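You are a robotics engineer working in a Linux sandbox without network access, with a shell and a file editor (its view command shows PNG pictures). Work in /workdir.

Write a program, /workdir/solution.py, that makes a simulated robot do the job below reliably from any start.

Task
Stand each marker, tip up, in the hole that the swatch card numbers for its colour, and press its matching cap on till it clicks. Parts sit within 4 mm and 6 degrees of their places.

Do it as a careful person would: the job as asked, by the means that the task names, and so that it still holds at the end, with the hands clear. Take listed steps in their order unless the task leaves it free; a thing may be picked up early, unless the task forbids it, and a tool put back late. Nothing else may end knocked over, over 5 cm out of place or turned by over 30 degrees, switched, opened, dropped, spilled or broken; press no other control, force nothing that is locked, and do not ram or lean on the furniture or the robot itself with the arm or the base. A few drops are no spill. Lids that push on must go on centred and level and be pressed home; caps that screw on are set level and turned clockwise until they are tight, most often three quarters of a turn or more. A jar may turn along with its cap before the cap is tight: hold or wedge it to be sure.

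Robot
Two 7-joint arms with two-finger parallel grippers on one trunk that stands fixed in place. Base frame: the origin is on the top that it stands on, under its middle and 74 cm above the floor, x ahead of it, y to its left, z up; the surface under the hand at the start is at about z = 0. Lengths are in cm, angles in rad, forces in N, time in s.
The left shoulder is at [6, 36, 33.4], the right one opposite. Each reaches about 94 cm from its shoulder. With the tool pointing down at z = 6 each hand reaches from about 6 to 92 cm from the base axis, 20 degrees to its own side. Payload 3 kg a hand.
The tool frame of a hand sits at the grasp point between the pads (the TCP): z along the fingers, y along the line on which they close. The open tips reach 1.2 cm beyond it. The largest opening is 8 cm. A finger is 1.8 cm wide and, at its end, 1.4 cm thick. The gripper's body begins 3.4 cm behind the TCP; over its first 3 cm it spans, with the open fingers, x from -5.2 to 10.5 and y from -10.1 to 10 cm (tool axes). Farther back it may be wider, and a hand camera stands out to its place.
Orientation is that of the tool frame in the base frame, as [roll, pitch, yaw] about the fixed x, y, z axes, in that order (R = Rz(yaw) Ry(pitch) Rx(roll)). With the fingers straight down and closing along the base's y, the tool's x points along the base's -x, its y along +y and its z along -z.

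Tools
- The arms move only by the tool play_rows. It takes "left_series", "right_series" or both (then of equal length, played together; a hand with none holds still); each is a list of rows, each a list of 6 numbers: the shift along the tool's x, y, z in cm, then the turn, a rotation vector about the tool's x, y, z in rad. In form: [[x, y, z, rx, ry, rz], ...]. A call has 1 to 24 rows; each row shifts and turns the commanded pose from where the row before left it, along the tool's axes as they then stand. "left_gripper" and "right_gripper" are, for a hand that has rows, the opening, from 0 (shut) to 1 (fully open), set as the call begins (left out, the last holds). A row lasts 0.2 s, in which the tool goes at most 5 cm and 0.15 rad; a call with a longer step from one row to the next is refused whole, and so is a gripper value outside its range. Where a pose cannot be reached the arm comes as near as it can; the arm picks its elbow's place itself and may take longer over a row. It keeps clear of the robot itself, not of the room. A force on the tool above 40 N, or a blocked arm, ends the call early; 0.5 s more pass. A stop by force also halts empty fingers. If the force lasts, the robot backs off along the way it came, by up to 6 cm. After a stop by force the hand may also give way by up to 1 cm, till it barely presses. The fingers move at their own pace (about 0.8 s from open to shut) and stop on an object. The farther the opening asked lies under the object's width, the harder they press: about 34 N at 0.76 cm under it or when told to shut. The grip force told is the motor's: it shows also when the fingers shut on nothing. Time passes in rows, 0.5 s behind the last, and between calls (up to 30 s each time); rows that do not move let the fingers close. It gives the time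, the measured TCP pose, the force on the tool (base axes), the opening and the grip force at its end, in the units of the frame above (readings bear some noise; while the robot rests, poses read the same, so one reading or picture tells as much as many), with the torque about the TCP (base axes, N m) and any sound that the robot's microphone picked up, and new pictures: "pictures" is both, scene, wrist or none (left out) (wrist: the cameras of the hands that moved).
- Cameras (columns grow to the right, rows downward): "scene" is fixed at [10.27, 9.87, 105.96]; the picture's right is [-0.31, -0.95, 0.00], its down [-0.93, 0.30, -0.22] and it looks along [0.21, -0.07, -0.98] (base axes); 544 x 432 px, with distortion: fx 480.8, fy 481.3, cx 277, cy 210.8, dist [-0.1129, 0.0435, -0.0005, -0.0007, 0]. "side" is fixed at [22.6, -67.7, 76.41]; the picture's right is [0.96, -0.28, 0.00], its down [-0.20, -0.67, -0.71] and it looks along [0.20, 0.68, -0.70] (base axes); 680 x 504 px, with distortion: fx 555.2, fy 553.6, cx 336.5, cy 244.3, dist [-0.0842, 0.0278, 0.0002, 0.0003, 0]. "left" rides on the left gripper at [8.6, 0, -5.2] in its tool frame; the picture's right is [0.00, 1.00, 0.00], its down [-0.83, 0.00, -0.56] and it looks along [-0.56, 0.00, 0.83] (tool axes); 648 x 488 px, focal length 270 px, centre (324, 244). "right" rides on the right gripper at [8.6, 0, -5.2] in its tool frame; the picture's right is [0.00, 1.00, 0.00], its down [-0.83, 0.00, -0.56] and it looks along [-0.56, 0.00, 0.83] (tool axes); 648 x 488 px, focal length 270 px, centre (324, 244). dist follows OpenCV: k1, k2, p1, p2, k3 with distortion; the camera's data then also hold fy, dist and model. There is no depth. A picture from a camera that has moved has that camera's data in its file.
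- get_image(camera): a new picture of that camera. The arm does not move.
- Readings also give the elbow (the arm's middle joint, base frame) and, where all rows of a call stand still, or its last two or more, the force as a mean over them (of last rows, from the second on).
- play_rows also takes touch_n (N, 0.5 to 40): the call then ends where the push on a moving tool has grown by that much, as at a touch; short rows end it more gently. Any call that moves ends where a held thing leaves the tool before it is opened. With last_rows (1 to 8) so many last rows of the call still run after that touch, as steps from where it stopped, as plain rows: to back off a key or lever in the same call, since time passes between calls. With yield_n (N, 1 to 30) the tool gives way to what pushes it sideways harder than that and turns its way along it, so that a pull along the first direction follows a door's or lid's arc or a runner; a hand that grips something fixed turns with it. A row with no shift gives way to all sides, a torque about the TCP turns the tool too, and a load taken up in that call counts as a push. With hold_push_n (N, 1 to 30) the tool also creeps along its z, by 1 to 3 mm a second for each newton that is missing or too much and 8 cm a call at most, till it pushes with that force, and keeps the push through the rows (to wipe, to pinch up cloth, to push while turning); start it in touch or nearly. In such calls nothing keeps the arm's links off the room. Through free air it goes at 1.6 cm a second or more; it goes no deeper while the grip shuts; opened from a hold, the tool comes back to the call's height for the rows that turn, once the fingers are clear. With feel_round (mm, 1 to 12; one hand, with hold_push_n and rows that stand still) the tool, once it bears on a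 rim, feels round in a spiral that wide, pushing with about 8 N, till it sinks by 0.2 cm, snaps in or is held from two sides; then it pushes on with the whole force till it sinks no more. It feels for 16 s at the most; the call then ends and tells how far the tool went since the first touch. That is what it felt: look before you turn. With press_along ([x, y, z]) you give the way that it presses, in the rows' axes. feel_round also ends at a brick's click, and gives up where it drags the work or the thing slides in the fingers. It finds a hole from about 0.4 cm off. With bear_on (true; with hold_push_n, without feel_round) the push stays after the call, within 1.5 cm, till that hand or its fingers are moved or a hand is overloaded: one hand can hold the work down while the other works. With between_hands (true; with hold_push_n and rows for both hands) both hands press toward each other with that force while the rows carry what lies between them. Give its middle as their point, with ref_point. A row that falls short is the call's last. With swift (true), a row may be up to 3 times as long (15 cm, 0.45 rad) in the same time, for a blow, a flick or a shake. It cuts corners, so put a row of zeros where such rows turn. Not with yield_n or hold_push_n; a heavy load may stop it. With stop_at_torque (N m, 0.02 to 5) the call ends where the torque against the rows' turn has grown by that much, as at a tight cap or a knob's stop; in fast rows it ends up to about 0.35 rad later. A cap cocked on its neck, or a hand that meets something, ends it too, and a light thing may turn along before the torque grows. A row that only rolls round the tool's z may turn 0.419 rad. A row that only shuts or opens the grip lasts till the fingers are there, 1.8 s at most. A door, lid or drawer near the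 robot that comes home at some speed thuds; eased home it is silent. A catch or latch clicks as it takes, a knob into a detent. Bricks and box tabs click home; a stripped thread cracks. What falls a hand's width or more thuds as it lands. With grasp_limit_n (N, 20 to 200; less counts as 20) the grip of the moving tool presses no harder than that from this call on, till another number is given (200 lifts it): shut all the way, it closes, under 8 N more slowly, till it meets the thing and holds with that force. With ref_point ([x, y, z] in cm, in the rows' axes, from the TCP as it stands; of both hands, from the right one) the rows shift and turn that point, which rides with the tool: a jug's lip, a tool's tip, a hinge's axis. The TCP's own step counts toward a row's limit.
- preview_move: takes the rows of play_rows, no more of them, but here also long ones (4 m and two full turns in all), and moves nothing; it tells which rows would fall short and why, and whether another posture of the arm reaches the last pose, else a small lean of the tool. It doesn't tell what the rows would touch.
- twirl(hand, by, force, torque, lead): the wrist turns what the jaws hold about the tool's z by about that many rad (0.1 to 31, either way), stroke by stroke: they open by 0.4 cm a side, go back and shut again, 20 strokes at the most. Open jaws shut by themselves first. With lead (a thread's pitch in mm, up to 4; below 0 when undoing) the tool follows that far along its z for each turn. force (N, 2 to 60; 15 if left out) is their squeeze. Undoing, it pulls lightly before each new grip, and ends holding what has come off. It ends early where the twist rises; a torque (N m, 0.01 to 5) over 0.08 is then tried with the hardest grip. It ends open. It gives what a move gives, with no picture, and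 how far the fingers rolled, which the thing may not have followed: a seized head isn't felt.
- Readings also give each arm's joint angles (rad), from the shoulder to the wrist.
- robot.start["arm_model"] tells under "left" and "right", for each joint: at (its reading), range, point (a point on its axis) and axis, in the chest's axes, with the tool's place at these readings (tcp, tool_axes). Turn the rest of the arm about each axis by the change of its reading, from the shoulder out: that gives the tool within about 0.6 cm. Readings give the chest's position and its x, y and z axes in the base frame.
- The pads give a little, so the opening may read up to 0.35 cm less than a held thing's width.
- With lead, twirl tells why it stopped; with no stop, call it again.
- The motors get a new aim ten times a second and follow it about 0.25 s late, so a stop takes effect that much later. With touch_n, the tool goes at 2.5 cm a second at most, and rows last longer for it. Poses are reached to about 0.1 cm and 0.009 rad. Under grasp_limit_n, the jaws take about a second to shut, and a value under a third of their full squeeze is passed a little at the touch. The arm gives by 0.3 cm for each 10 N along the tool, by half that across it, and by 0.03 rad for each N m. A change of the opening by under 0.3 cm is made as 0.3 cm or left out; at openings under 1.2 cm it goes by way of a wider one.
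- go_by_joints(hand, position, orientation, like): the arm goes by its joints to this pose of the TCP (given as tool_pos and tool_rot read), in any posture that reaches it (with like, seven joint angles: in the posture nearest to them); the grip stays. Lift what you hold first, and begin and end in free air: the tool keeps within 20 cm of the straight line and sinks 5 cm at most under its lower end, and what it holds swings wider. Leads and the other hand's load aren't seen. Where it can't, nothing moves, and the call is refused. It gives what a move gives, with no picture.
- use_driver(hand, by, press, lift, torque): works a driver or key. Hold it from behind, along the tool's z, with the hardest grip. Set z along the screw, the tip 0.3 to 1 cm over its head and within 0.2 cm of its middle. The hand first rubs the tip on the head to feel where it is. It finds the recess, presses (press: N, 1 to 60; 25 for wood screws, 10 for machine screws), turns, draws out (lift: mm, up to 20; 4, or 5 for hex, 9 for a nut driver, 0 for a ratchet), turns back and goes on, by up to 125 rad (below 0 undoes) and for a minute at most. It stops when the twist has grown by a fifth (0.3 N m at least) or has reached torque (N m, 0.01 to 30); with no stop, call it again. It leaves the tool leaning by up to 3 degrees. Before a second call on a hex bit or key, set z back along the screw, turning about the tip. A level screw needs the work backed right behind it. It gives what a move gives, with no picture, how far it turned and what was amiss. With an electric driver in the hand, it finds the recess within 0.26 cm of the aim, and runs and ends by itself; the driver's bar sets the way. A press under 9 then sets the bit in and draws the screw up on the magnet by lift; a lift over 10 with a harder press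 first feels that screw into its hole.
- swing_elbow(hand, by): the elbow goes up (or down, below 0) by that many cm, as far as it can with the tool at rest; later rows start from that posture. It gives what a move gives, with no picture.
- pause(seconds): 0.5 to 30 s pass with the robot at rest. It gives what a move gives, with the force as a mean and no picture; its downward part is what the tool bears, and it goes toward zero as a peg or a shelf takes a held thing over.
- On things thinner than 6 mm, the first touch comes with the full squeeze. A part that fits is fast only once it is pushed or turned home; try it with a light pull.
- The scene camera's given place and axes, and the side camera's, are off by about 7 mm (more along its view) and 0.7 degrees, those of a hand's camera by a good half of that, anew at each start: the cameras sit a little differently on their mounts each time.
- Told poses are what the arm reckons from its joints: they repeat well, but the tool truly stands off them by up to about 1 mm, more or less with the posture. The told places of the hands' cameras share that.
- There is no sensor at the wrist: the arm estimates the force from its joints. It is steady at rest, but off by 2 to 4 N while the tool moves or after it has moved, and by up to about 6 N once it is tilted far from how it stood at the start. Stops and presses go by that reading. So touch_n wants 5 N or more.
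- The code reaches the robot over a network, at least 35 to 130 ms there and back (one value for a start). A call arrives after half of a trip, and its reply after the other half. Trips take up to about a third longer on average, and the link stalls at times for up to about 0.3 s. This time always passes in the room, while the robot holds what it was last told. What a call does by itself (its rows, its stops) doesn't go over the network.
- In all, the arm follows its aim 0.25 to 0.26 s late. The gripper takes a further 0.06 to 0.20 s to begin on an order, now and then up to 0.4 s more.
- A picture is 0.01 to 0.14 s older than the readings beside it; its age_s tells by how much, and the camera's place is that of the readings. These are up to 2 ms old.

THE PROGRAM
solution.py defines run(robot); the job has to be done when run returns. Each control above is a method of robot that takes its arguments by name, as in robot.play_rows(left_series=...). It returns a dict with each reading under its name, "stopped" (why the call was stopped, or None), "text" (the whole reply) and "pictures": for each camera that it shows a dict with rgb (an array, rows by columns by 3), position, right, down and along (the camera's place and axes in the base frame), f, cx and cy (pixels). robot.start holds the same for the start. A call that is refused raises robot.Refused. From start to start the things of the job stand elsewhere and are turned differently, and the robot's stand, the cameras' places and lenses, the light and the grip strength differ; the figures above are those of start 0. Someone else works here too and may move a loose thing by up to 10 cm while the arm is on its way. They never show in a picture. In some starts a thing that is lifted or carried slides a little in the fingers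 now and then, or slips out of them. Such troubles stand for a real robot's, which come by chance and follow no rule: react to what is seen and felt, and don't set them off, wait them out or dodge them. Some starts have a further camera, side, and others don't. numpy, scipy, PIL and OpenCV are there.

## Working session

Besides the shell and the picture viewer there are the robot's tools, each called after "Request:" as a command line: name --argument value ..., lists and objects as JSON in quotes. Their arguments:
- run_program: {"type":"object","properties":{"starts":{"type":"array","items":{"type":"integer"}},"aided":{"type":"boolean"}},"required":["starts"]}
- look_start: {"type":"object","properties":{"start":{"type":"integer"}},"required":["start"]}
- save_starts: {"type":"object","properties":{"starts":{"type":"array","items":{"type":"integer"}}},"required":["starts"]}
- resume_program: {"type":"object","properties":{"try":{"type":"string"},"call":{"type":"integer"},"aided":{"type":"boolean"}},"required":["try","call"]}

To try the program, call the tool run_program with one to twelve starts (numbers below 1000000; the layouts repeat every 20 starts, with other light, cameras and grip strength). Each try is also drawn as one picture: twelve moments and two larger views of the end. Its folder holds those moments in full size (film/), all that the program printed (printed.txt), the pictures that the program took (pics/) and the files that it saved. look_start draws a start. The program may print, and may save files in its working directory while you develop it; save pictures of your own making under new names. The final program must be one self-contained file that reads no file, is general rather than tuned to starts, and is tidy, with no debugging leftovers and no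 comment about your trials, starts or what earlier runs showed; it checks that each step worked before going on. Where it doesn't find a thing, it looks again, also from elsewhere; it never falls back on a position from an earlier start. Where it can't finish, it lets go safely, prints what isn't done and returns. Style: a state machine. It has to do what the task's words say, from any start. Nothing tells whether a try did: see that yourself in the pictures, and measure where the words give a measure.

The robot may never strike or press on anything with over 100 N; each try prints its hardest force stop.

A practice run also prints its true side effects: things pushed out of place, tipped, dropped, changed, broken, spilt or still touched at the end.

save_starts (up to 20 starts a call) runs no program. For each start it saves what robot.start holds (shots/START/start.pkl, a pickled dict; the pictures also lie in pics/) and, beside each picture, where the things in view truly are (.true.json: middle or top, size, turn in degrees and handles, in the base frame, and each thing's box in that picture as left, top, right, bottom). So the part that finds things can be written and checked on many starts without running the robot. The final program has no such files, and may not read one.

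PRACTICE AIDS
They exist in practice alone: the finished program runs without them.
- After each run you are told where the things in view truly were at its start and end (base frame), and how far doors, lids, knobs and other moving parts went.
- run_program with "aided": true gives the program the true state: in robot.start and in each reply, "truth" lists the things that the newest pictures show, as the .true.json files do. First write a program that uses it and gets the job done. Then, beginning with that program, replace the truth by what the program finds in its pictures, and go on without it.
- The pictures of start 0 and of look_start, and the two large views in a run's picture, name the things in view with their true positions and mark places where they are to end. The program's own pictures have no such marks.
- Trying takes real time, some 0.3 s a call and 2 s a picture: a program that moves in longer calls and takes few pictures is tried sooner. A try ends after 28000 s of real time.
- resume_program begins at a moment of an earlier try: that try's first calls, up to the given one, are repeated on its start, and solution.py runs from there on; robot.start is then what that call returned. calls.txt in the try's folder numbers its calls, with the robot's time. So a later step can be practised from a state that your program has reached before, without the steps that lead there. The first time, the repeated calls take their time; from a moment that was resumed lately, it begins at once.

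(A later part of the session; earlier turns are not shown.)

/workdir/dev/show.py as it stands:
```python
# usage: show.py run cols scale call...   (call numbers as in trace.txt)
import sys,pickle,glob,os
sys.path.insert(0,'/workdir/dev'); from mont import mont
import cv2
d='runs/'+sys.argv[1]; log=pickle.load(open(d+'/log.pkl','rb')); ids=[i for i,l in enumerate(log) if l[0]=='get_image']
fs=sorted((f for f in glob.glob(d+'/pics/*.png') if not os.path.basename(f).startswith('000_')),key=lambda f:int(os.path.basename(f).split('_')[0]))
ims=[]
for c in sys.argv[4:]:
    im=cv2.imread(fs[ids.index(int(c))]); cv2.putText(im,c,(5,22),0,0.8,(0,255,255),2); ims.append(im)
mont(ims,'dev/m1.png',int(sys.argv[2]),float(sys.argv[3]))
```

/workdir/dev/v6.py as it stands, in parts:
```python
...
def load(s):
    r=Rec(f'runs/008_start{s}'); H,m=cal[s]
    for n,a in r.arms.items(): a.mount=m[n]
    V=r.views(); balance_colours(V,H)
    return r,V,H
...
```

```bash
cd /workdir; f() { grep -v "RECOVER\|INTERRUPTED\|CHOOSE .* -> SEARCH\|APPROACH .* -> PICK\|cpu 0$" $1 | sed 's/stopped in row.*//' | cut -c1-150; }; f runs/009_start20/trace.txt | sed -n 48,175p
```

```text
 707     0     fit_resting corange sup 0.85 moved [0.29 0.05 0.  ] err [ 0.43  0.04 -0.13] tilt 77/90
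 709  1299     feel 6.0 free left [-0.07 -0.01 -0.02] F [ 0.7 -0.6 -1.3]  
 719  1317     feel 6.0 touch left [ 0.01 -0.06  0.44] F [ 2.1 -1.5 -2.5]  
 721  1320 LAY_DOWN corange -> CHOOSE w 2.40 click False cpu 1
 728     0 SEARCH corange -> CHOOSE sure True err [-0.09 -0.02  0.38] tilt 72/90 cpu 3
 728     0 CHOOSE corange -> APPROACH right (39.8,-29.7,2.7 az266 t43) open 2.5 st 3.3  cpu 2
 731     0     fit_resting corange sup 0.89 moved [ 0.02  0.08 -0.  ] err [-0.02  0.06  0.38] tilt 72/90
 733  1344     feel 6.0 free left [-0.01 -0.02  0.05] F [ 0.9 -1.1 -1.6]  
 738     0     fit_held corange sup 0.55 dend [-0.04 -0.11  0.02] dang 2.0 err [ 0.41  0.03 -0.07] tilt 2/18
 740     0     fit_held corange sup 0.59 dend [ 0.05 -0.   -0.13] dang 3.2 err [ 0.44  0.09 -0.1 ] tilt 3/18
 740     0     fit_standing morange sup 0.71 end [29.68  6.68  1.53] top [30.05  7.21 15.81] err [-0.33  0.04 -0.23] tilt 3/5
 742  1359     feel 6.0 free left [-0.01 -0.04 -0.  ] F [ 3.2 -2.  -0.6]  
 743  1361     feel 6.0 free left [-0.07 -0.04  0.  ] F [ 4.5  1.4 -1.5]  
 744  1365     feel 20 free left [-0.02  0.    0.  ] F [-0.5 -1.5  2.4]  
 745  1366     feel 33 free left [-0.02  0.    0.  ] F [-0.4 -1.5  2.3]  
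 748     0     fit_standing corange sup 0.15 end [29.73  6.27 12.64] top [29.75  6.09 17.24] err [ 2.24 -0.42  7.34] tilt 2/0
 894     0 SEARCH cyellow -> CHOOSE sure True err [ 0.01 -0.04  0.05] tilt 86/90 cpu 4
 894     0 CHOOSE cred -> APPROACH right (44.5,12.6,2.8 az315 t-13) open 2.5 st 1.2 RELAY cpu 3
 898     0     fit_resting cred sup 0.85 moved [ 0.11 -0.08 -0.  ] err [ 0.09 -0.13  0.07] tilt 88/90
 900  1648     feel 6.0 free left [ 0.03  0.02 -0.1 ] F [ 1.4 -0.4  0.7]  
 905  1658     feel 6.0 touch left [-0.02  0.04  0.07] F [ 1.9 -0.1  0.3]  
 907  1661 LAY_DOWN cred -> CHOOSE w 2.40 click False cpu 1
 914     0 SEARCH cred -> CHOOSE sure True err [-0.1  -0.04  0.4 ] tilt 75/90 cpu 3
 914     0 CHOOSE cred -> APPROACH right (39.8,-29.1,2.8 az266 t40) open 2.5 st 3.3  cpu 1
 917     0     fit_resting cred sup 0.89 moved [ 0.1   0.03 -0.  ] err [ 0.03 -0.    0.4 ] tilt 75/90
 919  1684     feel 6.0 free left [-0.03 -0.01  0.01] F [3.1 0.4 0.1]  
 924     0     fit_held cred sup 0.85 dend [ 0.04  0.02 -0.18] dang 4.1 err [ 0.42 -0.01 -0.03] tilt 4/15
 926     0     fit_held cred sup 0.85 dend [0.01 0.01 0.02] dang 0.1 err [ 0.48  0.07 -0.13] tilt 1/19
 926     0     fit_standing mred sup 0.85 end [29.68  1.91  1.58] top [29.77  1.88 15.88] err [-0.08 -0.   -0.17] tilt 0/0
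 928  1698     feel 6.0 free left [ 0.01  0.02 -0.06] F [ 2.5  0.  -0.4]  
 929  1700     feel 6.0 free left [-0.05  0.   -0.04] F [ 4.1 -1.   0. ]  
 930  1705     feel 20 free left [ 0.02 -0.05 -0.05] F [1.  0.6 1.2]  
 931  1706     feel 33 free left [-0.01  0.04 -0.06] F [ 2.  -0.6 -0.3]  
 934     0     fit_standing cred sup 0.23 end [29.68  1.86 11.51] top [29.68  1.84 16.11] err [ 2.18 -4.75  6.21] tilt 0/0
 960     0 SEARCH cred -> CHOOSE sure True err [-0.04 -0.06  0.06] tilt 88/90 cpu 6
 967     0 SEARCH cpink -> CHOOSE sure True err [ 0.01  0.01 -0.03] tilt 89/90 cpu 4
 972     0 SEARCH cgreen -> CHOOSE sure True err [-0.01  0.02  0.01] tilt 87/90 cpu 2
 972     0 CHOOSE cred -> APPROACH left (18.5,-5.9,1.6 az45 t13) open 2.5 st 2.3 RELAY cpu 1
 980     0     fit_resting cred sup 1.00 moved [-0.03  0.02 -0.  ] err [-0.07 -0.04  0.06] tilt 87/90
 982  1798     feel 6.0 free left [-0.03  0.03 -0.05] F [-1.1 -2.   1.3]  
 988  1809     feel 6.0 touch left [-0.04  0.02  0.11] F [ 0.3 -0.9  1.3]  
 995     0 SEARCH cred -> CHOOSE sure True err [-0.06 -0.02 -0.03] tilt 85/90 cpu 2
1007     0 SEARCH cyellow -> CHOOSE sure True err [-0.01 -0.04  0.02] tilt 87/90 cpu 4
1017     0 SEARCH cred -> CHOOSE sure True err [-0.03 -0.03 -0.07] tilt 87/90 cpu 3
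1017     0 CHOOSE cred -> APPROACH left (45.3,6.8,2.6 az225 t35) open 2.5 st 2.8  cpu 1
1020     0     fit_resting cred sup 0.94 moved [-0.01  0.05  0.  ] err [-0.02  0.01 -0.07] tilt 87/90
1022  1873     feel 6.0 free left [ 0.01 -0.    0.01] F [ 1.5 -1.8  1. ]  
1028     0     fit_held cred sup 0.73 dend [ 0.03  0.   -0.13] dang 2.8 err [-0.02  0.01  0.09] tilt 3/4
1030     0     fit_held cred sup 0.48 dend [-0.02  0.1  -0.01] dang 2.5 err [-0.07 -0.    0.12] tilt 3/6
1030     0     fit_standing mred sup 0.70 end [29.68  1.89  1.57] top [29.87  2.32 15.86] err [-0.42  0.1  -0.18] tilt 2/5
1032  1891     feel 6.0 free left [ 0.    0.02 -0.05] F [ 0.8 -1.1  2. ]  
1033  1893     feel 6.0 free left [-0.01 -0.07  0.07] F [ 0.  -1.8  1.6]  
1034  1895     feel 20 touch left [-0.02 -0.12  2.07] F [-0.9 -1.4  3.7]  
1035  1899     feel 33 free left [-0.03  0.13  0.21] F [-4.2 -1.2  7.8]  
1038     0     fit_standing cred sup 0.23 end [29.63  1.86 11.99] top [29.61  1.85 16.59] err [ 1.02 -0.24  6.69] tilt 0/0
1082     0 SEARCH cteal -> CHOOSE sure True err [-0.01 -0.07  0.08] tilt 88/90 cpu 3
1082     0 CHOOSE mblue -> APPROACH right (35.3,-16.0,3.5 az180 t40) open 2.8 st 10.9  cpu 1
1085     0     fit_resting mblue sup 0.91 moved [ 0.07 -0.05 -0.01] err [-0.06 -0.02 -0.05] tilt 90/90
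1087  1995     feel 6.0 free left [-0.    0.    0.05] F [ 2.1  0.1 -0.5]  
1093     0     fit_held mblue sup 0.57 dend [-0.09  0.24  0.37] dang 2.2 err [ 0.06 -0.   -0.1 ] tilt 2/1
1095     0     fit_held mblue sup 0.60 dend [-0.02 -0.02  0.09] dang 0.4 err [-0.03 -0.02 -0.22] tilt 1/2
1097  2011     feel 6.0 touch left [0.06 0.04 3.76] F [1.8 0.1 0.7]  
1100     0     fit_held mblue sup 0.64 dend [ 0.03 -0.02 -0.05] dang 0.3 err [-0.02  0.02 -0.14] tilt 1/2
1102  2019     feel 6.0 touch left [-0.04 -0.01  0.18] F [3.  0.1 1.6]  
1105     0     fit_standing mblue sup 0.63 end [34.69  1.92  1.56] top [34.53  1.87 15.86] err [-0.19 -0.   -0.19] tilt 1/0
1113     0     fit_resting mteal sup 0.94 moved [-0.13 -0.05  0.  ] err [-0.06 -0.   -0.16] tilt 89/90
1115  2041     feel 6.0 free left [-0.01 -0.05 -0.02] F [ 0.2  0.4 -0.1]  
1121     0     fit_held mteal sup 0.78 dend [-0.04  0.02 -0.12] dang 0.6 err [-0.1   0.07  0.06] tilt 0/1
1123     0     fit_held mteal sup 0.61 dend [-0.08  0.03  0.14] dang 0.8 err [-0.11  0.02  0.03] tilt 1/1
1125  2059     feel 6.0 touch left [0.03 0.   0.41] F [ 0.4 -3.5  1.4]  
1128     0     fit_standing mteal sup 0.48 end [34.68  6.7   1.61] top [34.56  6.81 15.91] err [-0.18  0.05 -0.14] tilt 1/0
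1136     0     fit_resting mgreen sup 0.83 moved [ 0.05  0.01 -0.  ] err [-0.09 -0.01 -0.09] tilt 90/90
1138  2081     feel 6.0 free left [0.08 0.07 0.01] F [3.6 0.2 0.1]  
1144     0     fit_held mgreen sup 0.46 dend [-0.1  -0.01  0.11] dang 1.0 err [-0.12 -0.04  0.09] tilt 1/0
1146     0     fit_held mgreen sup 0.24 dend [ 0.06  0.04 -0.06] dang 0.6 err [-0.1  -0.06  0.02] tilt 1/2
1148  2097     feel 6.0 touch left [0.01 0.02 3.98] F [ 3.9 -0.6 -0.8]  
1151     0     fit_held mgreen sup 0.24 dend [ 0.07  0.03 -0.08] dang 0.8 err [-0.08 -0.06  0.04] tilt 1/2
1153  2102     feel 6.0 touch left [ 0.04 -0.03  3.99] F [ 2.7 -0.9  0.1]  
1156     0     fit_held mgreen sup 0.21 dend [ 0.05  0.02 -0.06] dang 0.6 err [-0.04  0.02  0.03] tilt 1/1
1158  2109     feel 6.0 touch left [-0.03  0.01  0.4 ] F [ 1.2 -0.6  1. ]  
1161     0     fit_standing mgreen sup 0.28 end [34.69 -2.92  1.66] top [34.31 -2.95 15.95] err [-0.4  -0.03 -0.09] tilt 2/0
1386     0 SEARCH cgreen -> CHOOSE sure True err [-0.02  0.02  0.04] tilt 86/90 cpu 2
1395     0     fit_resting myellow sup 1.00 moved [-0.01 -0.01 -0.01] err [-0.15 -0.03  0.05] tilt 90/90
1397  2548     feel 6.0 free left [-0.   -0.07  0.09] F [1.3 0.3 0.7]  
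1404     0     fit_held myellow sup 0.75 dend [-0.22  0.14  0.26] dang 2.1 err [ 0.03  0.01 -0.15] tilt 2/1
1406     0     fit_held myellow sup 0.70 dend [-0.11  0.03  0.18] dang 1.0 err [-0.04  0.02 -0.24] tilt 1/2
1408  2566     feel 6.0 touch left [ 0.03 -0.    3.79] F [ 1.4 -0.7  0.4]  
1411     0     fit_held myellow sup 0.78 dend [ 0.11 -0.11 -0.11] dang 1.0 err [ 0.01  0.01 -0.2 ] tilt 1/3
1413  2573     feel 6.0 touch left [ 0.02 -0.01  0.19] F [ 2.  -2.5  0.7]  
1416     0     fit_standing myellow sup 0.44 end [34.7  -7.71  1.61] top [34.53 -7.63 15.91] err [-0.19  0.03 -0.14] tilt 1/0
1416     0 CHOOSE cteal -> APPROACH right (46.6,-17.7,2.6 az305 t12) open 2.5 st 2.3 RELAY cpu 1
1422     0     fit_resting cteal sup 1.00 moved [-0.03 -0.01  0.  ] err [-0.01 -0.06 -0.09] tilt 87/90
1424  2592     feel 6.0 free left [ 0.02 -0.06  0.02] F [ 1.  -1.  -0.1]  
1431  2604     feel 6.0 touch left [0.01 0.05 0.07] F [ 1.6 -0.3  0.2]  
1438     0 SEARCH cteal -> CHOOSE sure True err [-0.08 -0.02  0.42] tilt 73/90 cpu 3
1438     0 CHOOSE cteal -> APPROACH right (39.8,-18.4,2.8 az95 t49) open 2.5 st 3.3  cpu 1
1441     0     fit_resting cteal sup 0.87 moved [ 0.04 -0.04 -0.  ] err [ 0.02 -0.06  0.42] tilt 73/90
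1443  2628     feel 6.0 free left [ 0.01  0.   -0.09] F [ 3.  -2.4 -0.1]  
1449     0     fit_held cteal sup 0.52 dend [ 0.1  -0.07  0.15] dang 2.0 err [ 0.36  0.04 -0.15] tilt 2/16
1451     0     fit_held cteal sup 0.56 dend [-0.04  0.    0.06] dang 1.3 err [ 0.38  0.06 -0.11] tilt 2/15
1451     0     fit_standing mteal sup 0.67 end [34.68  6.7   1.57] top [34.8   6.8  15.87] err [-0.06  0.05 -0.18] tilt 1/0
1453  2647     feel 6.0 free left [-0.04  0.02 -0.09] F [ 3.  -0.3 -0.2]  
1454  2649     feel 6.0 free left [ 0.04 -0.01 -0.02] F [3.3 0.2 0. ]  
1455  2654     feel 20 free left [-0.07 -0.01 -0.03] F [ 2.5  0.6 -0.4]  
1456  2654     feel 33 free left [-0.07 -0.01 -0.01] F [ 2.6  0.6 -0.5]  
1459     0     fit_standing cteal sup 0.18 end [34.45  6.4  12.36] top [34.36  6.27 16.95] err [ 6.91 -0.27  7.05] tilt 2/0
1469     0 SEARCH cteal -> CHOOSE sure True err [-0.01 -0.08  0.3 ] tilt 89/90 cpu 2
1469     0 CHOOSE cyellow -> APPROACH right (47.4,-22.1,2.8 az126 t-2) open 2.5 st 2.3 RELAY cpu 2
1478     0     fit_resting cyellow sup 0.83 moved [ 0.06 -0.09  0.01] err [ 0.11 -0.23  0.14] tilt 77/90
1480  2699     feel 6.0 free left [-0.09 -0.02 -0.03] F [ 1.4 -0.5 -0.3]  
1487  2715     feel 6.0 touch left [ 0.03 -0.    0.63] F [ 1.8 -1.2 -0.3]  
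1489  2718 LAY_DOWN cyellow -> CHOOSE w 2.38 click False cpu 1
1496     0 SEARCH cyellow -> CHOOSE sure True err [-0.08  0.04  0.49] tilt 74/90 cpu 2
1499     0     fit_resting cyellow sup 0.89 moved [ 0.08  0.02 -0.01] err [0.04 0.06 0.48] tilt 74/90
1501  2739     feel 6.0 free left [ 0.02 -0.03  0.02] F [ 2.5 -0.3  0.6]  
1508     0     fit_held cyellow sup 0.58 dend [ 0.08 -0.05 -0.18] dang 4.5 err [ 0.54  0.09 -0.08] tilt 4/16
1510     0     fit_held cyellow sup 0.56 dend [ 0.03 -0.05 -0.15] dang 3.5 err [ 0.51  0.09 -0.09] tilt 4/20
1510     0     fit_standing myellow sup 0.89 end [34.7  -7.71  1.59] top [34.84 -7.7  15.89] err [-0.13 -0.   -0.16] tilt 1/0
1512  2756     feel 6.0 free left [ 0.05 -0.02  0.08] F [ 4.  -0.6  0. ]  
1513  2758     feel 6.0 free left [0.03 0.03 0.08] F [ 3.4 -0.2 -0.4]  
1514  2763     feel 20 free left [-0.15  0.05  0.05] F [ 4.2 -0.2  1.3]  
1515  2763     feel 33 free left [-0.07  0.05  0.09] F [3.5 0.  2.4]  
1518     0     fit_standing cyellow sup 0.17 end [34.49 -7.3  12.47] top [34.41 -7.12 17.07] err [2.35 0.59 7.17] tilt 2/0
1613     0 SEARCH cgreen -> CHOOSE sure True err [-0.01  0.    0.03] tilt 87/90 cpu 2
1626     0 SEARCH cteal -> CHOOSE sure True err [ 0.15 -0.12 -0.08] tilt 80/90 cpu 2
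1626     0 CHOOSE cblue -> APPROACH left (47.4,21.7,3.0 az239 t-4) open 2.5 st 2.3 RELAY cpu 5
1629     0     fit_resting cblue sup 0.79 moved [ 0.09 -0.1  -0.  ] err [-0.04 -0.04  0.38] tilt 79/90
1631  2977     feel 6.0 free left [ 0.05 -0.09  0.02] F [-0.8  0.9 -0.3]  
```

```bash
cd /workdir; ls; ls shots | tr '\n' ' '; ls shots/0 shots/0/pics 2>/dev/null; python3 - <<'E'
import json,glob,numpy as np
for s in range(20):
    fs=glob.glob(f'shots/{s}/**/*scene.true.json',recursive=True)
    if not fs: print(s,'none'); continue
    T=json.load(open(fs[0]))
    T=T if isinstance(T,list) else T.get('things',T)
    print(s,' '.join('%s%.1f/%s'%('m' if 'broad' in t['name'] else 'c',t['centre'][2],t.get('tilt')) for t in T if t['name'] in('broad marker','marker cap')))
E
```

```text
dev
pics
runs
shots
solution.py
src
start0
0 1 10 11 12 13 14 15 16 17 18 19 2 3 4 5 6 7 8 9 shots/0:
pics
start.pkl

shots/0/pics:
000_left.json
000_left.png
000_left.true.json
000_right.json
000_right.png
000_right.true.json
000_scene.json
000_scene.png
000_scene.true.json
000_side.json
000_side.png
000_side.true.json
0 m2.5/90 m2.5/90 m2.5/90 m2.5/90 m2.5/90 m2.5/90 m2.5/90 m2.5/90 c1.8/90 c1.8/90 c1.8/90 c1.8/90 c1.8/90 c1.8/90 c1.8/90 c1.8/90
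1 m2.5/90 m2.5/90 m2.5/90 m2.5/90 m2.5/90 m2.5/90 m2.5/90 m2.5/90 c1.8/90 c0.7/90 c1.8/90 c1.8/90 c1.8/90 c1.8/90 c1.8/90 c1.8/90
2 m2.5/90 m2.5/90 m2.5/90 m2.5/90 m2.5/90 m2.5/90 m2.5/90 m2.5/90 c1.8/90 c1.8/90 c1.8/90 c1.8/90 c1.8/90 c1.8/90 c1.8/90 c1.8/90
3 m2.5/90 m2.5/90 m2.5/90 m2.5/90 m2.5/90 m2.5/90 m2.5/90 m2.5/90 c1.8/90 c1.8/90 c1.8/90 c1.8/90 c1.8/90 c0.7/90 c1.8/90 c1.8/90
4 m2.5/90 m2.5/90 m2.5/90 m2.5/90 m2.5/90 m2.5/90 m2.5/90 m2.5/90 c1.8/90 c1.8/90 c1.8/90 c1.8/90 c1.8/90 c1.8/90 c1.8/90 c1.8/90
5 m2.5/90 m2.5/90 m2.5/90 m2.5/90 m2.5/90 m2.5/90 m2.5/90 m2.5/90 c1.8/90 c1.8/90 c1.8/90 c1.8/90 c1.8/90 c1.8/90 c1.8/90 c1.8/90
6 m2.5/90 m2.5/90 m2.5/90 m2.5/90 m2.5/90 m2.5/90 m2.5/90 m2.5/90 c1.8/90 c1.8/90 c1.8/90 c1.8/90 c1.8/90 c1.8/90 c1.8/90 c1.8/90
7 m2.5/90 m2.5/90 m2.5/90 m2.5/90 m2.5/90 m2.5/90 m2.5/90 m2.5/90 c1.8/90 c1.8/90 c1.8/90 c1.4/110 c1.8/90 c1.8/90 c1.8/90 c1.8/90
8 m2.5/90 m2.5/90 m2.5/90 m2.5/90 m2.5/90 m2.5/90 m2.5/90 m2.5/90 c1.8/90 c1.8/90 c1.8/90 c1.8/90 c0.7/90 c1.8/90 c1.8/90 c1.8/90
9 m2.5/90 m2.5/90 m2.5/90 m2.5/90 m2.5/90 m2.5/90 m2.5/90 m2.5/90 c1.8/90 c1.8/90 c1.8/90 c1.8/90 c1.8/90 c1.6/119 c1.8/90 c1.8/90
10 m2.5/90 m2.5/90 m2.5/90 m2.5/90 m2.5/90 m2.5/90 m2.5/90 m2.5/90 c1.8/90 c1.8/90 c1.8/90 c1.8/90 c1.8/90 c1.8/90 c1.8/90 c1.8/90
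11 m2.5/90 m2.5/90 m2.5/90 m2.5/90 m2.5/90 m2.5/90 m2.5/90 m2.5/90 c1.8/90 c1.8/90 c1.8/90 c1.8/90 c1.8/90 c1.8/90 c1.8/90 c1.8/90
12 m2.5/90 m2.5/90 m2.5/90 m2.5/90 m2.5/90 m2.5/90 m2.5/90 m2.5/90 c1.8/90 c1.8/90 c1.8/90 c1.8/90 c1.8/90 c1.8/90 c1.8/90 c1.8/90
13 m2.5/90 m2.5/90 m2.5/90 m2.5/90 m2.5/90 m2.5/90 m2.5/90 m2.5/90 c1.8/90 c1.8/90 c1.8/90 c1.8/90 c1.8/90 c1.8/90 c1.8/90 c1.8/90
14 m2.5/90 m2.5/90 m2.5/90 m2.5/90 m2.5/90 m2.5/90 m2.5/90 m2.5/90 c1.8/90 c1.8/90 c0.7/90 c1.8/90 c1.8/90 c1.8/90 c1.8/90 c1.8/90
15 m2.5/90 m2.5/90 m2.5/90 m2.5/90 m2.5/90 m2.5/90 m2.5/90 m2.5/90 c1.8/90 c1.8/90 c1.8/90 c1.8/90 c0.7/90 c1.8/90 c1.8/90 c1.8/90
16 m2.5/90 m2.5/90 m2.5/90 m2.5/90 m2.5/90 m2.5/90 m2.5/90 m2.5/90 c1.8/90 c1.8/90 c1.8/90 c1.8/90 c0.7/90 c1.8/90 c1.8/90 c1.8/90
17 m2.5/90 m2.5/90 m2.5/90 m2.5/90 m2.5/90 m2.5/90 m2.5/90 m2.5/90 c1.8/90 c1.8/90 c1.8/90 c1.8/90 c1.3/76 c1.8/90 c1.8/90 c1.8/90
18 m2.5/90 m2.5/90 m2.5/90 m2.5/90 m2.5/90 m2.5/90 m2.5/90 m2.5/90 c1.8/90 c1.8/90 c1.8/90 c1.8/90 c1.8/90 c1.5/114 c1.8/90 c1.8/90
19 m2.5/90 m2.5/90 m2.5/90 m2.5/90 m2.5/90 m2.5/90 m2.5/90 m2.5/90 c1.8/90 c1.8/90 c0.7/90 c1.4/112 c1.8/90 c1.8/90 c1.8/90 c1.8/90
```

```bash
cd /workdir; python3 - <<'E'
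import pickle
log=pickle.load(open('runs/009_start20/log.pkl','rb'))
print([i for i,l in enumerate(log) if l[0]=='get_image' and 715<i<750])
E
python3 dev/show.py 009_start20 3 0.8 725 728 731 738 740 748
```

```text
[726, 728, 731, 738, 740, 748]Traceback (most recent call last):
  File "/workdir/dev/show.py", line 9, in <module>
    im=cv2.imread(fs[ids.index(int(c))]); cv2.putText(im,c,(5,22),0,0.8,(0,255,255),2); ims.append(im)
                     ~~~~~~~~~^^^^^^^^
ValueError: 725 is not in list
```

```bash
cd /workdir; python3 dev/show.py 009_start20 3 0.8 726 728 731 738 740 748
```

```text
(no output)
```

View /workdir/dev/m1.png

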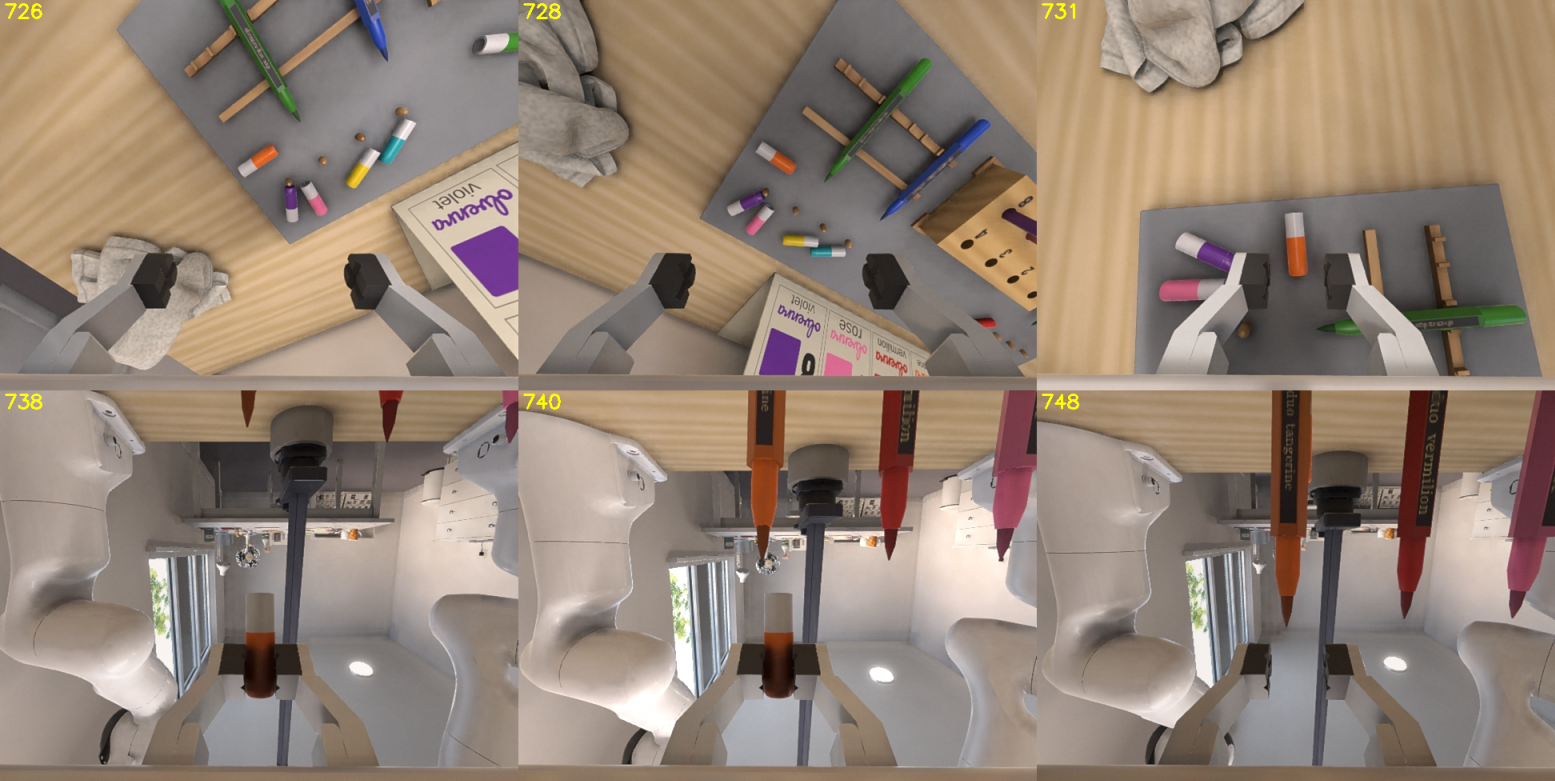

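```bash
cd /workdir; f() { grep -v "RECOVER\|CHOOSE .* -> SEARCH\|APPROACH .* -> PICK\|CARRY .* -> \|CONFIRM .* -> CHOOSE\|feel 6.0 free\|PICK .* -> CARRY\|STAND .* -> CONFIRM" $1 | sed 's/stopped in row.*//; s/ cpu [0-9]*$//; s/  */ /g; s/INTERRUPTED.*/INT/' | cut -c1-130; }; f runs/009_start23/trace.txt | grep -v "fit_resting.*sup 0.[89]\|fit_resting.*sup 1"
```

```text
 54 0 SURVEY - -> CHOOSE unsure ['mred', 'mblue', 'cpink', 'cteal'] worst [32.17 4.5 5.3 ]
 63 0 SEARCH mred -> CHOOSE sure True err [-0.09 0.06 0.11] tilt 90/90
 75 0 SEARCH mblue -> CHOOSE sure True err [-0.04 0.02 -0.01] tilt 90/90
 86 0 SEARCH corange -> CHOOSE sure True err [-0.07 -0.02 0.13] tilt 88/90
 86 0 CHOOSE corange -> APPROACH right (39.5,6.1,2.8 az385 t-25) open 5.2 st 2.3 RELAY
 97 185 PICK corange -> LAY_DOWN w 4.51 click False
 99 189 LAY_DOWN corange INT
 109 0 SEARCH corange -> CHOOSE sure True err [-0.1 -0.07 0.13] tilt 84/90
 120 0 SEARCH cviolet -> CHOOSE sure True err [-0.01 0.05 -0.12] tilt 87/90
 130 0 SEARCH corange -> CHOOSE sure True err [-0.17 -0.04 0.33] tilt 74/90
 135 0 SEARCH cblue -> CHOOSE sure True err [-0.14 -0.02 0.11] tilt 86/90
 135 0 CHOOSE mred -> APPROACH left (35.2,20.1,3.6 az180 t33) open 2.8 st 10.9 
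 147 0 fit_held mred sup 0.93 dend [-0.09 -0.18 0.25] dang 1.8 err [-0.11 -0.08 -0.24] tilt 2/1
 149 0 fit_held mred sup 0.89 dend [-0.05 -0.01 0.09] dang 0.5 err [-0.11 -0.05 -0.18] tilt 1/2
 151 284 feel 6.0 touch left [-0.01 -0.01 3.75] F [-0.1 2.4 1.9] 
 154 0 fit_held mred sup 0.91 dend [ 0.09 0.06 -0.08] dang 0.6 err [-0.09 -0.09 -0.19] tilt 2/2
 156 292 feel 6.0 touch left [ 0.07 -0.02 0.11] F [-0.5 1.6 1.5] 
 159 0 fit_standing mred sup 0.77 end [29.67 6.92 1.55] top [29.41 6.87 15.85] err [-0.26 -0.01 -0.2 ] tilt 1/0
 159 0 CHOOSE morange -> APPROACH right (35.3,-15.4,3.5 az180 t40) open 2.8 st 10.9 
 176 0 fit_held morange sup 0.96 dend [-0.06 -0.06 0.33] dang 1.5 err [-0.08 -0.03 -0.14] tilt 2/0
 178 0 fit_held morange sup 0.96 dend [-0.01 0.02 0.06] dang 0.2 err [-0.1 0. -0.15] tilt 0/1
 183 0 fit_standing morange sup 0.75 end [29.65 11.71 1.56] top [29.4 11.72 15.86] err [-0.27 0.01 -0.19] tilt 1/0
 183 0 CHOOSE mviolet -> APPROACH left (32.6,29.0,3.2 az180 t39) open 2.8 st 8.3 
 200 0 fit_held mviolet sup 0.13 dend [ 0.01 0.01 -0.01] dang 0.2 err [-0.01 -0.08 -0.07] tilt 0/1
 202 0 fit_held mviolet sup 0.12 dend [ 0.01 -0.02 -0.01] dang 0.3 err [-0.08 -0.09 -0.16] tilt 0/1
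 204 374 feel 6.0 touch left [ 0.06 -0.06 0.25] F [-0.9 2. 1.2] 
 207 0 fit_standing mviolet sup 0.28 end [29.69 -2.69 1.59] top [29.58 -2.83 15.89] err [-0.26 -0.06 -0.16] tilt 1/0
 207 0 CONFIRM mviolet -> SEARCH 
 256 466 SEARCH mviolet INT
 308 558 SEARCH mviolet INT
 351 632 SEARCH mviolet INT
 395 708 SEARCH mviolet INT
 447 799 SEARCH mviolet INT
 453 0 SEARCH cyellow -> CHOOSE sure True err [-0.05 0.07 0.22] tilt 79/90
 463 0 SEARCH cblue -> CHOOSE sure True err [-0.13 0. 0.03] tilt 86/90
 468 0 SEARCH corange -> CHOOSE sure True err [-0.19 -0.03 0.46] tilt 76/90
 468 0 CHOOSE mpink -> APPROACH right (35.4,-24.5,3.4 az180 t40) open 2.8 st 10.9 
 486 0 fit_held mpink sup 0.37 dend [ 0.31 0.05 -0.07] dang 1.4 err [-0.01 -0.03 -0.12] tilt 1/0
 488 0 fit_held mpink sup 0.23 dend [ 0.3 -0.01 -0.06] dang 1.3 err [-0.03 0.02 -0.12] tilt 1/1
 490 878 feel 6.0 touch left [0.08 0.01 0.43] F [ 0.2 1.6 -1. ] 
 493 0 fit_standing mpink sup 0.29 end [29.68 2.1 1.58] top [29.71 1.96 15.88] err [-0.01 0.03 -0.17] tilt 1/1
 493 0 CONFIRM mpink -> SEARCH 
 546 981 SEARCH mpink INT
 589 1060 SEARCH mpink INT
 632 1139 SEARCH mpink INT
 675 1217 SEARCH mpink INT
 719 1298 SEARCH mpink INT
 725 0 SEARCH cyellow -> CHOOSE sure True err [-0.01 0.06 -0.01] tilt 89/90
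 730 0 SEARCH cteal -> CHOOSE sure True err [ 0.03 0.06 -0.03] tilt 88/90
 740 0 SEARCH cblue -> CHOOSE sure True err [-0.13 -0.01 0. ] tilt 86/90
 751 0 SEARCH myellow -> CHOOSE sure True err [-0.18 0.03 -0.07] tilt 90/90
 751 0 CHOOSE corange -> APPROACH right (41.3,8.2,3.1 az257 t3) open 2.5 st 2.3 RELAY
 758 1368 PICK corange -> LAY_DOWN w 1.26 click False
 762 1376 feel 6.0 touch left [ 0.06 -0.04 1.11] F [1.2 0.3 2.5] 
 764 1379 LAY_DOWN corange -> CHOOSE w 2.34 click False
 777 0 SEARCH corange -> CHOOSE sure True err [-0.03 -0.02 0. ] tilt 89/90
 777 0 CHOOSE corange -> APPROACH left (42.1,17.7,2.7 az180 t39) open 2.5 st 3.3 
 789 0 fit_held corange sup 0.85 dend [0.06 0.09 0.08] dang 1.8 err [-0.07 -0.01 -0.09] tilt 2/2
 791 0 fit_held corange sup 0.89 dend [ 0.05 -0.02 -0.01] dang 0.6 err [ 0. 0.01 -0.04] tilt 1/1
 791 0 fit_standing morange sup 0.97 end [29.65 11.7 1.44] top [29.5 11.66 15.74] err [-0.22 -0.02 -0.31] tilt 1/0
 793 1428 feel 6.0 touch left [ 0.01 -0.05 0.5 ] F [0.1 2.9 3.2] 
 795 0 fit_held corange sup 0.89 dend [ 0.02 -0.04 -0.02] dang 0.9 err [ 0.02 -0.02 -0.05] tilt 0/1
 797 0 fit_held corange sup 0.85 dend [-0.01 0.04 -0.01] dang 0.8 err [ 0.02 -0. -0.12] tilt 1/1
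 797 0 fit_standing morange sup 0.95 end [29.65 11.69 1.53] top [29.73 11.67 15.83] err [-0.11 -0.02 -0.22] tilt 0/0
 801 1439 feel 20 touch left [ 0.12 -0.08 1.89] F [0.5 2.7 5.3] click 
 803 1442 PRESS corange -> CONFIRM w 2.27 click True
 804 0 fit_standing corange sup 0.89 end [29.71 11.69 12.46] top [29.73 11.69 17.06] err [ 0.12 -0.01 -0.04] tilt 0/0
 804 0 CHOOSE cred -> APPROACH left (35.5,42.0,1.4 az166 t13) open 2.5 st 2.3 RELAY
 814 1459 PICK cred -> LAY_DOWN w 1.29 click True
 819 1469 LAY_DOWN cred -> CHOOSE w 2.27 click True
 827 0 SEARCH cred -> CHOOSE sure True err [-0.1 -0. -0.11] tilt 87/90
 827 0 CHOOSE cred -> APPROACH left (43.8,15.4,2.7 az227 t35) open 2.5 st 3.3 
 840 0 fit_held cred sup 0.96 dend [-0.01 0.05 0.11] dang 2.3 err [-0.1 -0.02 -0.08] tilt 3/3
 842 0 fit_held cred sup 0.96 dend [ 0.01 0.02 -0.01] dang 0.2 err [-0.13 -0.01 -0.03] tilt 1/1
 842 0 fit_standing mred sup 0.77 end [29.67 6.89 1.51] top [29.76 6.9 15.81] err [-0.09 -0.01 -0.24] tilt 0/0
 846 1514 feel 20 touch left [ 0.11 -0.05 1.92] F [0.3 1.3 3.6] click 
 848 1516 PRESS cred -> CONFIRM w 2.27 click True
 849 0 fit_standing cred sup 0.94 end [29.86 6.9 12.46] top [29.94 6.9 17.06] err [ 0.1 -0. -0.04] tilt 1/0
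 849 0 CHOOSE mteal -> APPROACH left (35.3,24.5,3.5 az180 t33) open 2.8 st 10.9 
 864 0 fit_held mteal sup 0.82 dend [ 0.05 -0.11 -0.07] dang 1.1 err [-0.14 -0.1 -0.12] tilt 1/1
 866 0 fit_held mteal sup 0.70 dend [-0. -0.01 0. ] dang 0.0 err [-0.1 -0.1 -0.09] tilt 1/1
 868 1550 feel 6.0 touch left [ 0.07 -0.06 0.89] F [-1. 3.4 2.3] click 
 871 0 fit_standing mteal sup 0.72 end [34.64 11.72 1.53] top [34.41 11.6 15.83] err [-0.27 -0.04 -0.22] tilt 1/1
 871 0 CHOOSE mgreen -> APPROACH right (32.7,-20.0,3.2 az180 t40) open 2.8 st 8.3 
 887 0 fit_held mgreen sup 0.52 dend [0. 0.08 0.16] dang 0.8 err [ 0.12 -0.05 -0.14] tilt 1/2
 889 0 fit_held mgreen sup 0.26 dend [0. 0.04 0. ] dang 0.7 err [ 0.08 -0.02 -0.12] tilt 1/3
 891 1590 feel 6.0 touch left [-0.04 0.06 0.24] F [ 0. -0.5 -1.7] 
 894 0 fit_standing mgreen sup 0.31 end [34.67 2.1 1.64] top [34.27 2.15 15.94] err [-0.23 0.03 -0.11] tilt 2/1
 894 0 CONFIRM mgreen -> SEARCH 
 937 1669 SEARCH mgreen INT
 980 1745 SEARCH mgreen INT
1023 1819 SEARCH mgreen INT
1066 1894 SEARCH mgreen INT
1109 1970 SEARCH mgreen INT
1115 0 SEARCH cyellow -> CHOOSE sure True err [-0.03 0.09 0.18] tilt 80/90
1120 0 SEARCH cteal -> CHOOSE sure True err [ 0.05 0.05 -0.02] tilt 88/90
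1130 0 SEARCH cblue -> CHOOSE sure True err [-0.11 -0. -0.05] tilt 87/90
1130 0 CHOOSE myellow -> APPROACH left (35.3,33.5,3.6 az180 t33) open 2.8 st 10.9 
1143 0 fit_held myellow sup 0.87 dend [ 0.01 -0.03 0.17] dang 0.8 err [-0.06 -0.11 -0.2 ] tilt 1/0
1145 0 fit_held myellow sup 0.85 dend [-0.08 -0.02 0.05] dang 0.5 err [-0.12 -0.11 -0.15] tilt 1/1
1147 2036 feel 6.0 touch left [ 0.05 -0.04 0.22] F [-0.1 3. 1.2] click 
1150 0 fit_standing myellow sup 0.96 end [34.68 -2.71 1.54] top [34.76 -2.76 15.83] err [-0.18 -0.04 -0.22] tilt 0/0
1150 0 CHOOSE cyellow -> APPROACH right (51.4,-20.0,2.8 az248 t-5) open 2.5 st 2.3 RELAY
1159 2060 PICK cyellow -> LAY_DOWN w 1.26 click False
1165 2071 feel 6.0 touch left [-0.09 -0. 0.57] F [0.4 0.3 2.1] 
1167 2074 LAY_DOWN cyellow -> CHOOSE w 2.34 click False
1177 0 SEARCH cyellow -> CHOOSE sure True err [-0.08 -0.03 0. ] tilt 87/90
1188 0 SEARCH mblue -> CHOOSE sure True err [-0.13 0.03 -0.05] tilt 90/90
1199 0 SEARCH cyellow -> CHOOSE sure True err [-0.05 -0.03 -0.08] tilt 88/90
1210 0 SEARCH mblue -> CHOOSE sure True err [-0.14 0.03 -0.04] tilt 90/90
1221 0 SEARCH cyellow -> CHOOSE sure True err [-0.05 -0.04 -0.13] tilt 88/90
1226 0 SEARCH cblue -> CHOOSE sure True err [-0.12 -0.05 0.07] tilt 90/90
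1226 0 CHOOSE cyellow -> APPROACH left (42.7,9.3,2.7 az181 t27) open 2.5 st 3.3 
1237 0 fit_held cyellow sup 0.88 dend [-0.03 0.09 0.06] dang 2.4 err [-0.27 -0.1 0.05] tilt 2/3
1239 0 fit_held cyellow sup 0.88 dend [ 0.02 -0.03 -0.03] dang 0.4 err [-0.28 -0.02 0. ] tilt 1/1
1239 0 fit_standing myellow sup 0.91 end [34.68 -2.7 1.55] top [34.75 -2.74 15.85] err [-0.19 -0.02 -0.2 ] tilt 0/0
1243 2216 feel 20 touch left [ 0.08 -0.03 1.96] F [0.1 2.6 2.9] click 
1245 2219 PRESS cyellow -> CONFIRM w 2.31 click True
1246 0 fit_standing cyellow sup 0.98 end [34.76 -2.69 12.43] top [34.8 -2.69 17.03] err [-0.02 -0.09 -0.07] tilt 0/0
1246 0 CHOOSE cteal -> REVIEW 
1246 0 REVIEW cteal -> DONE 
```

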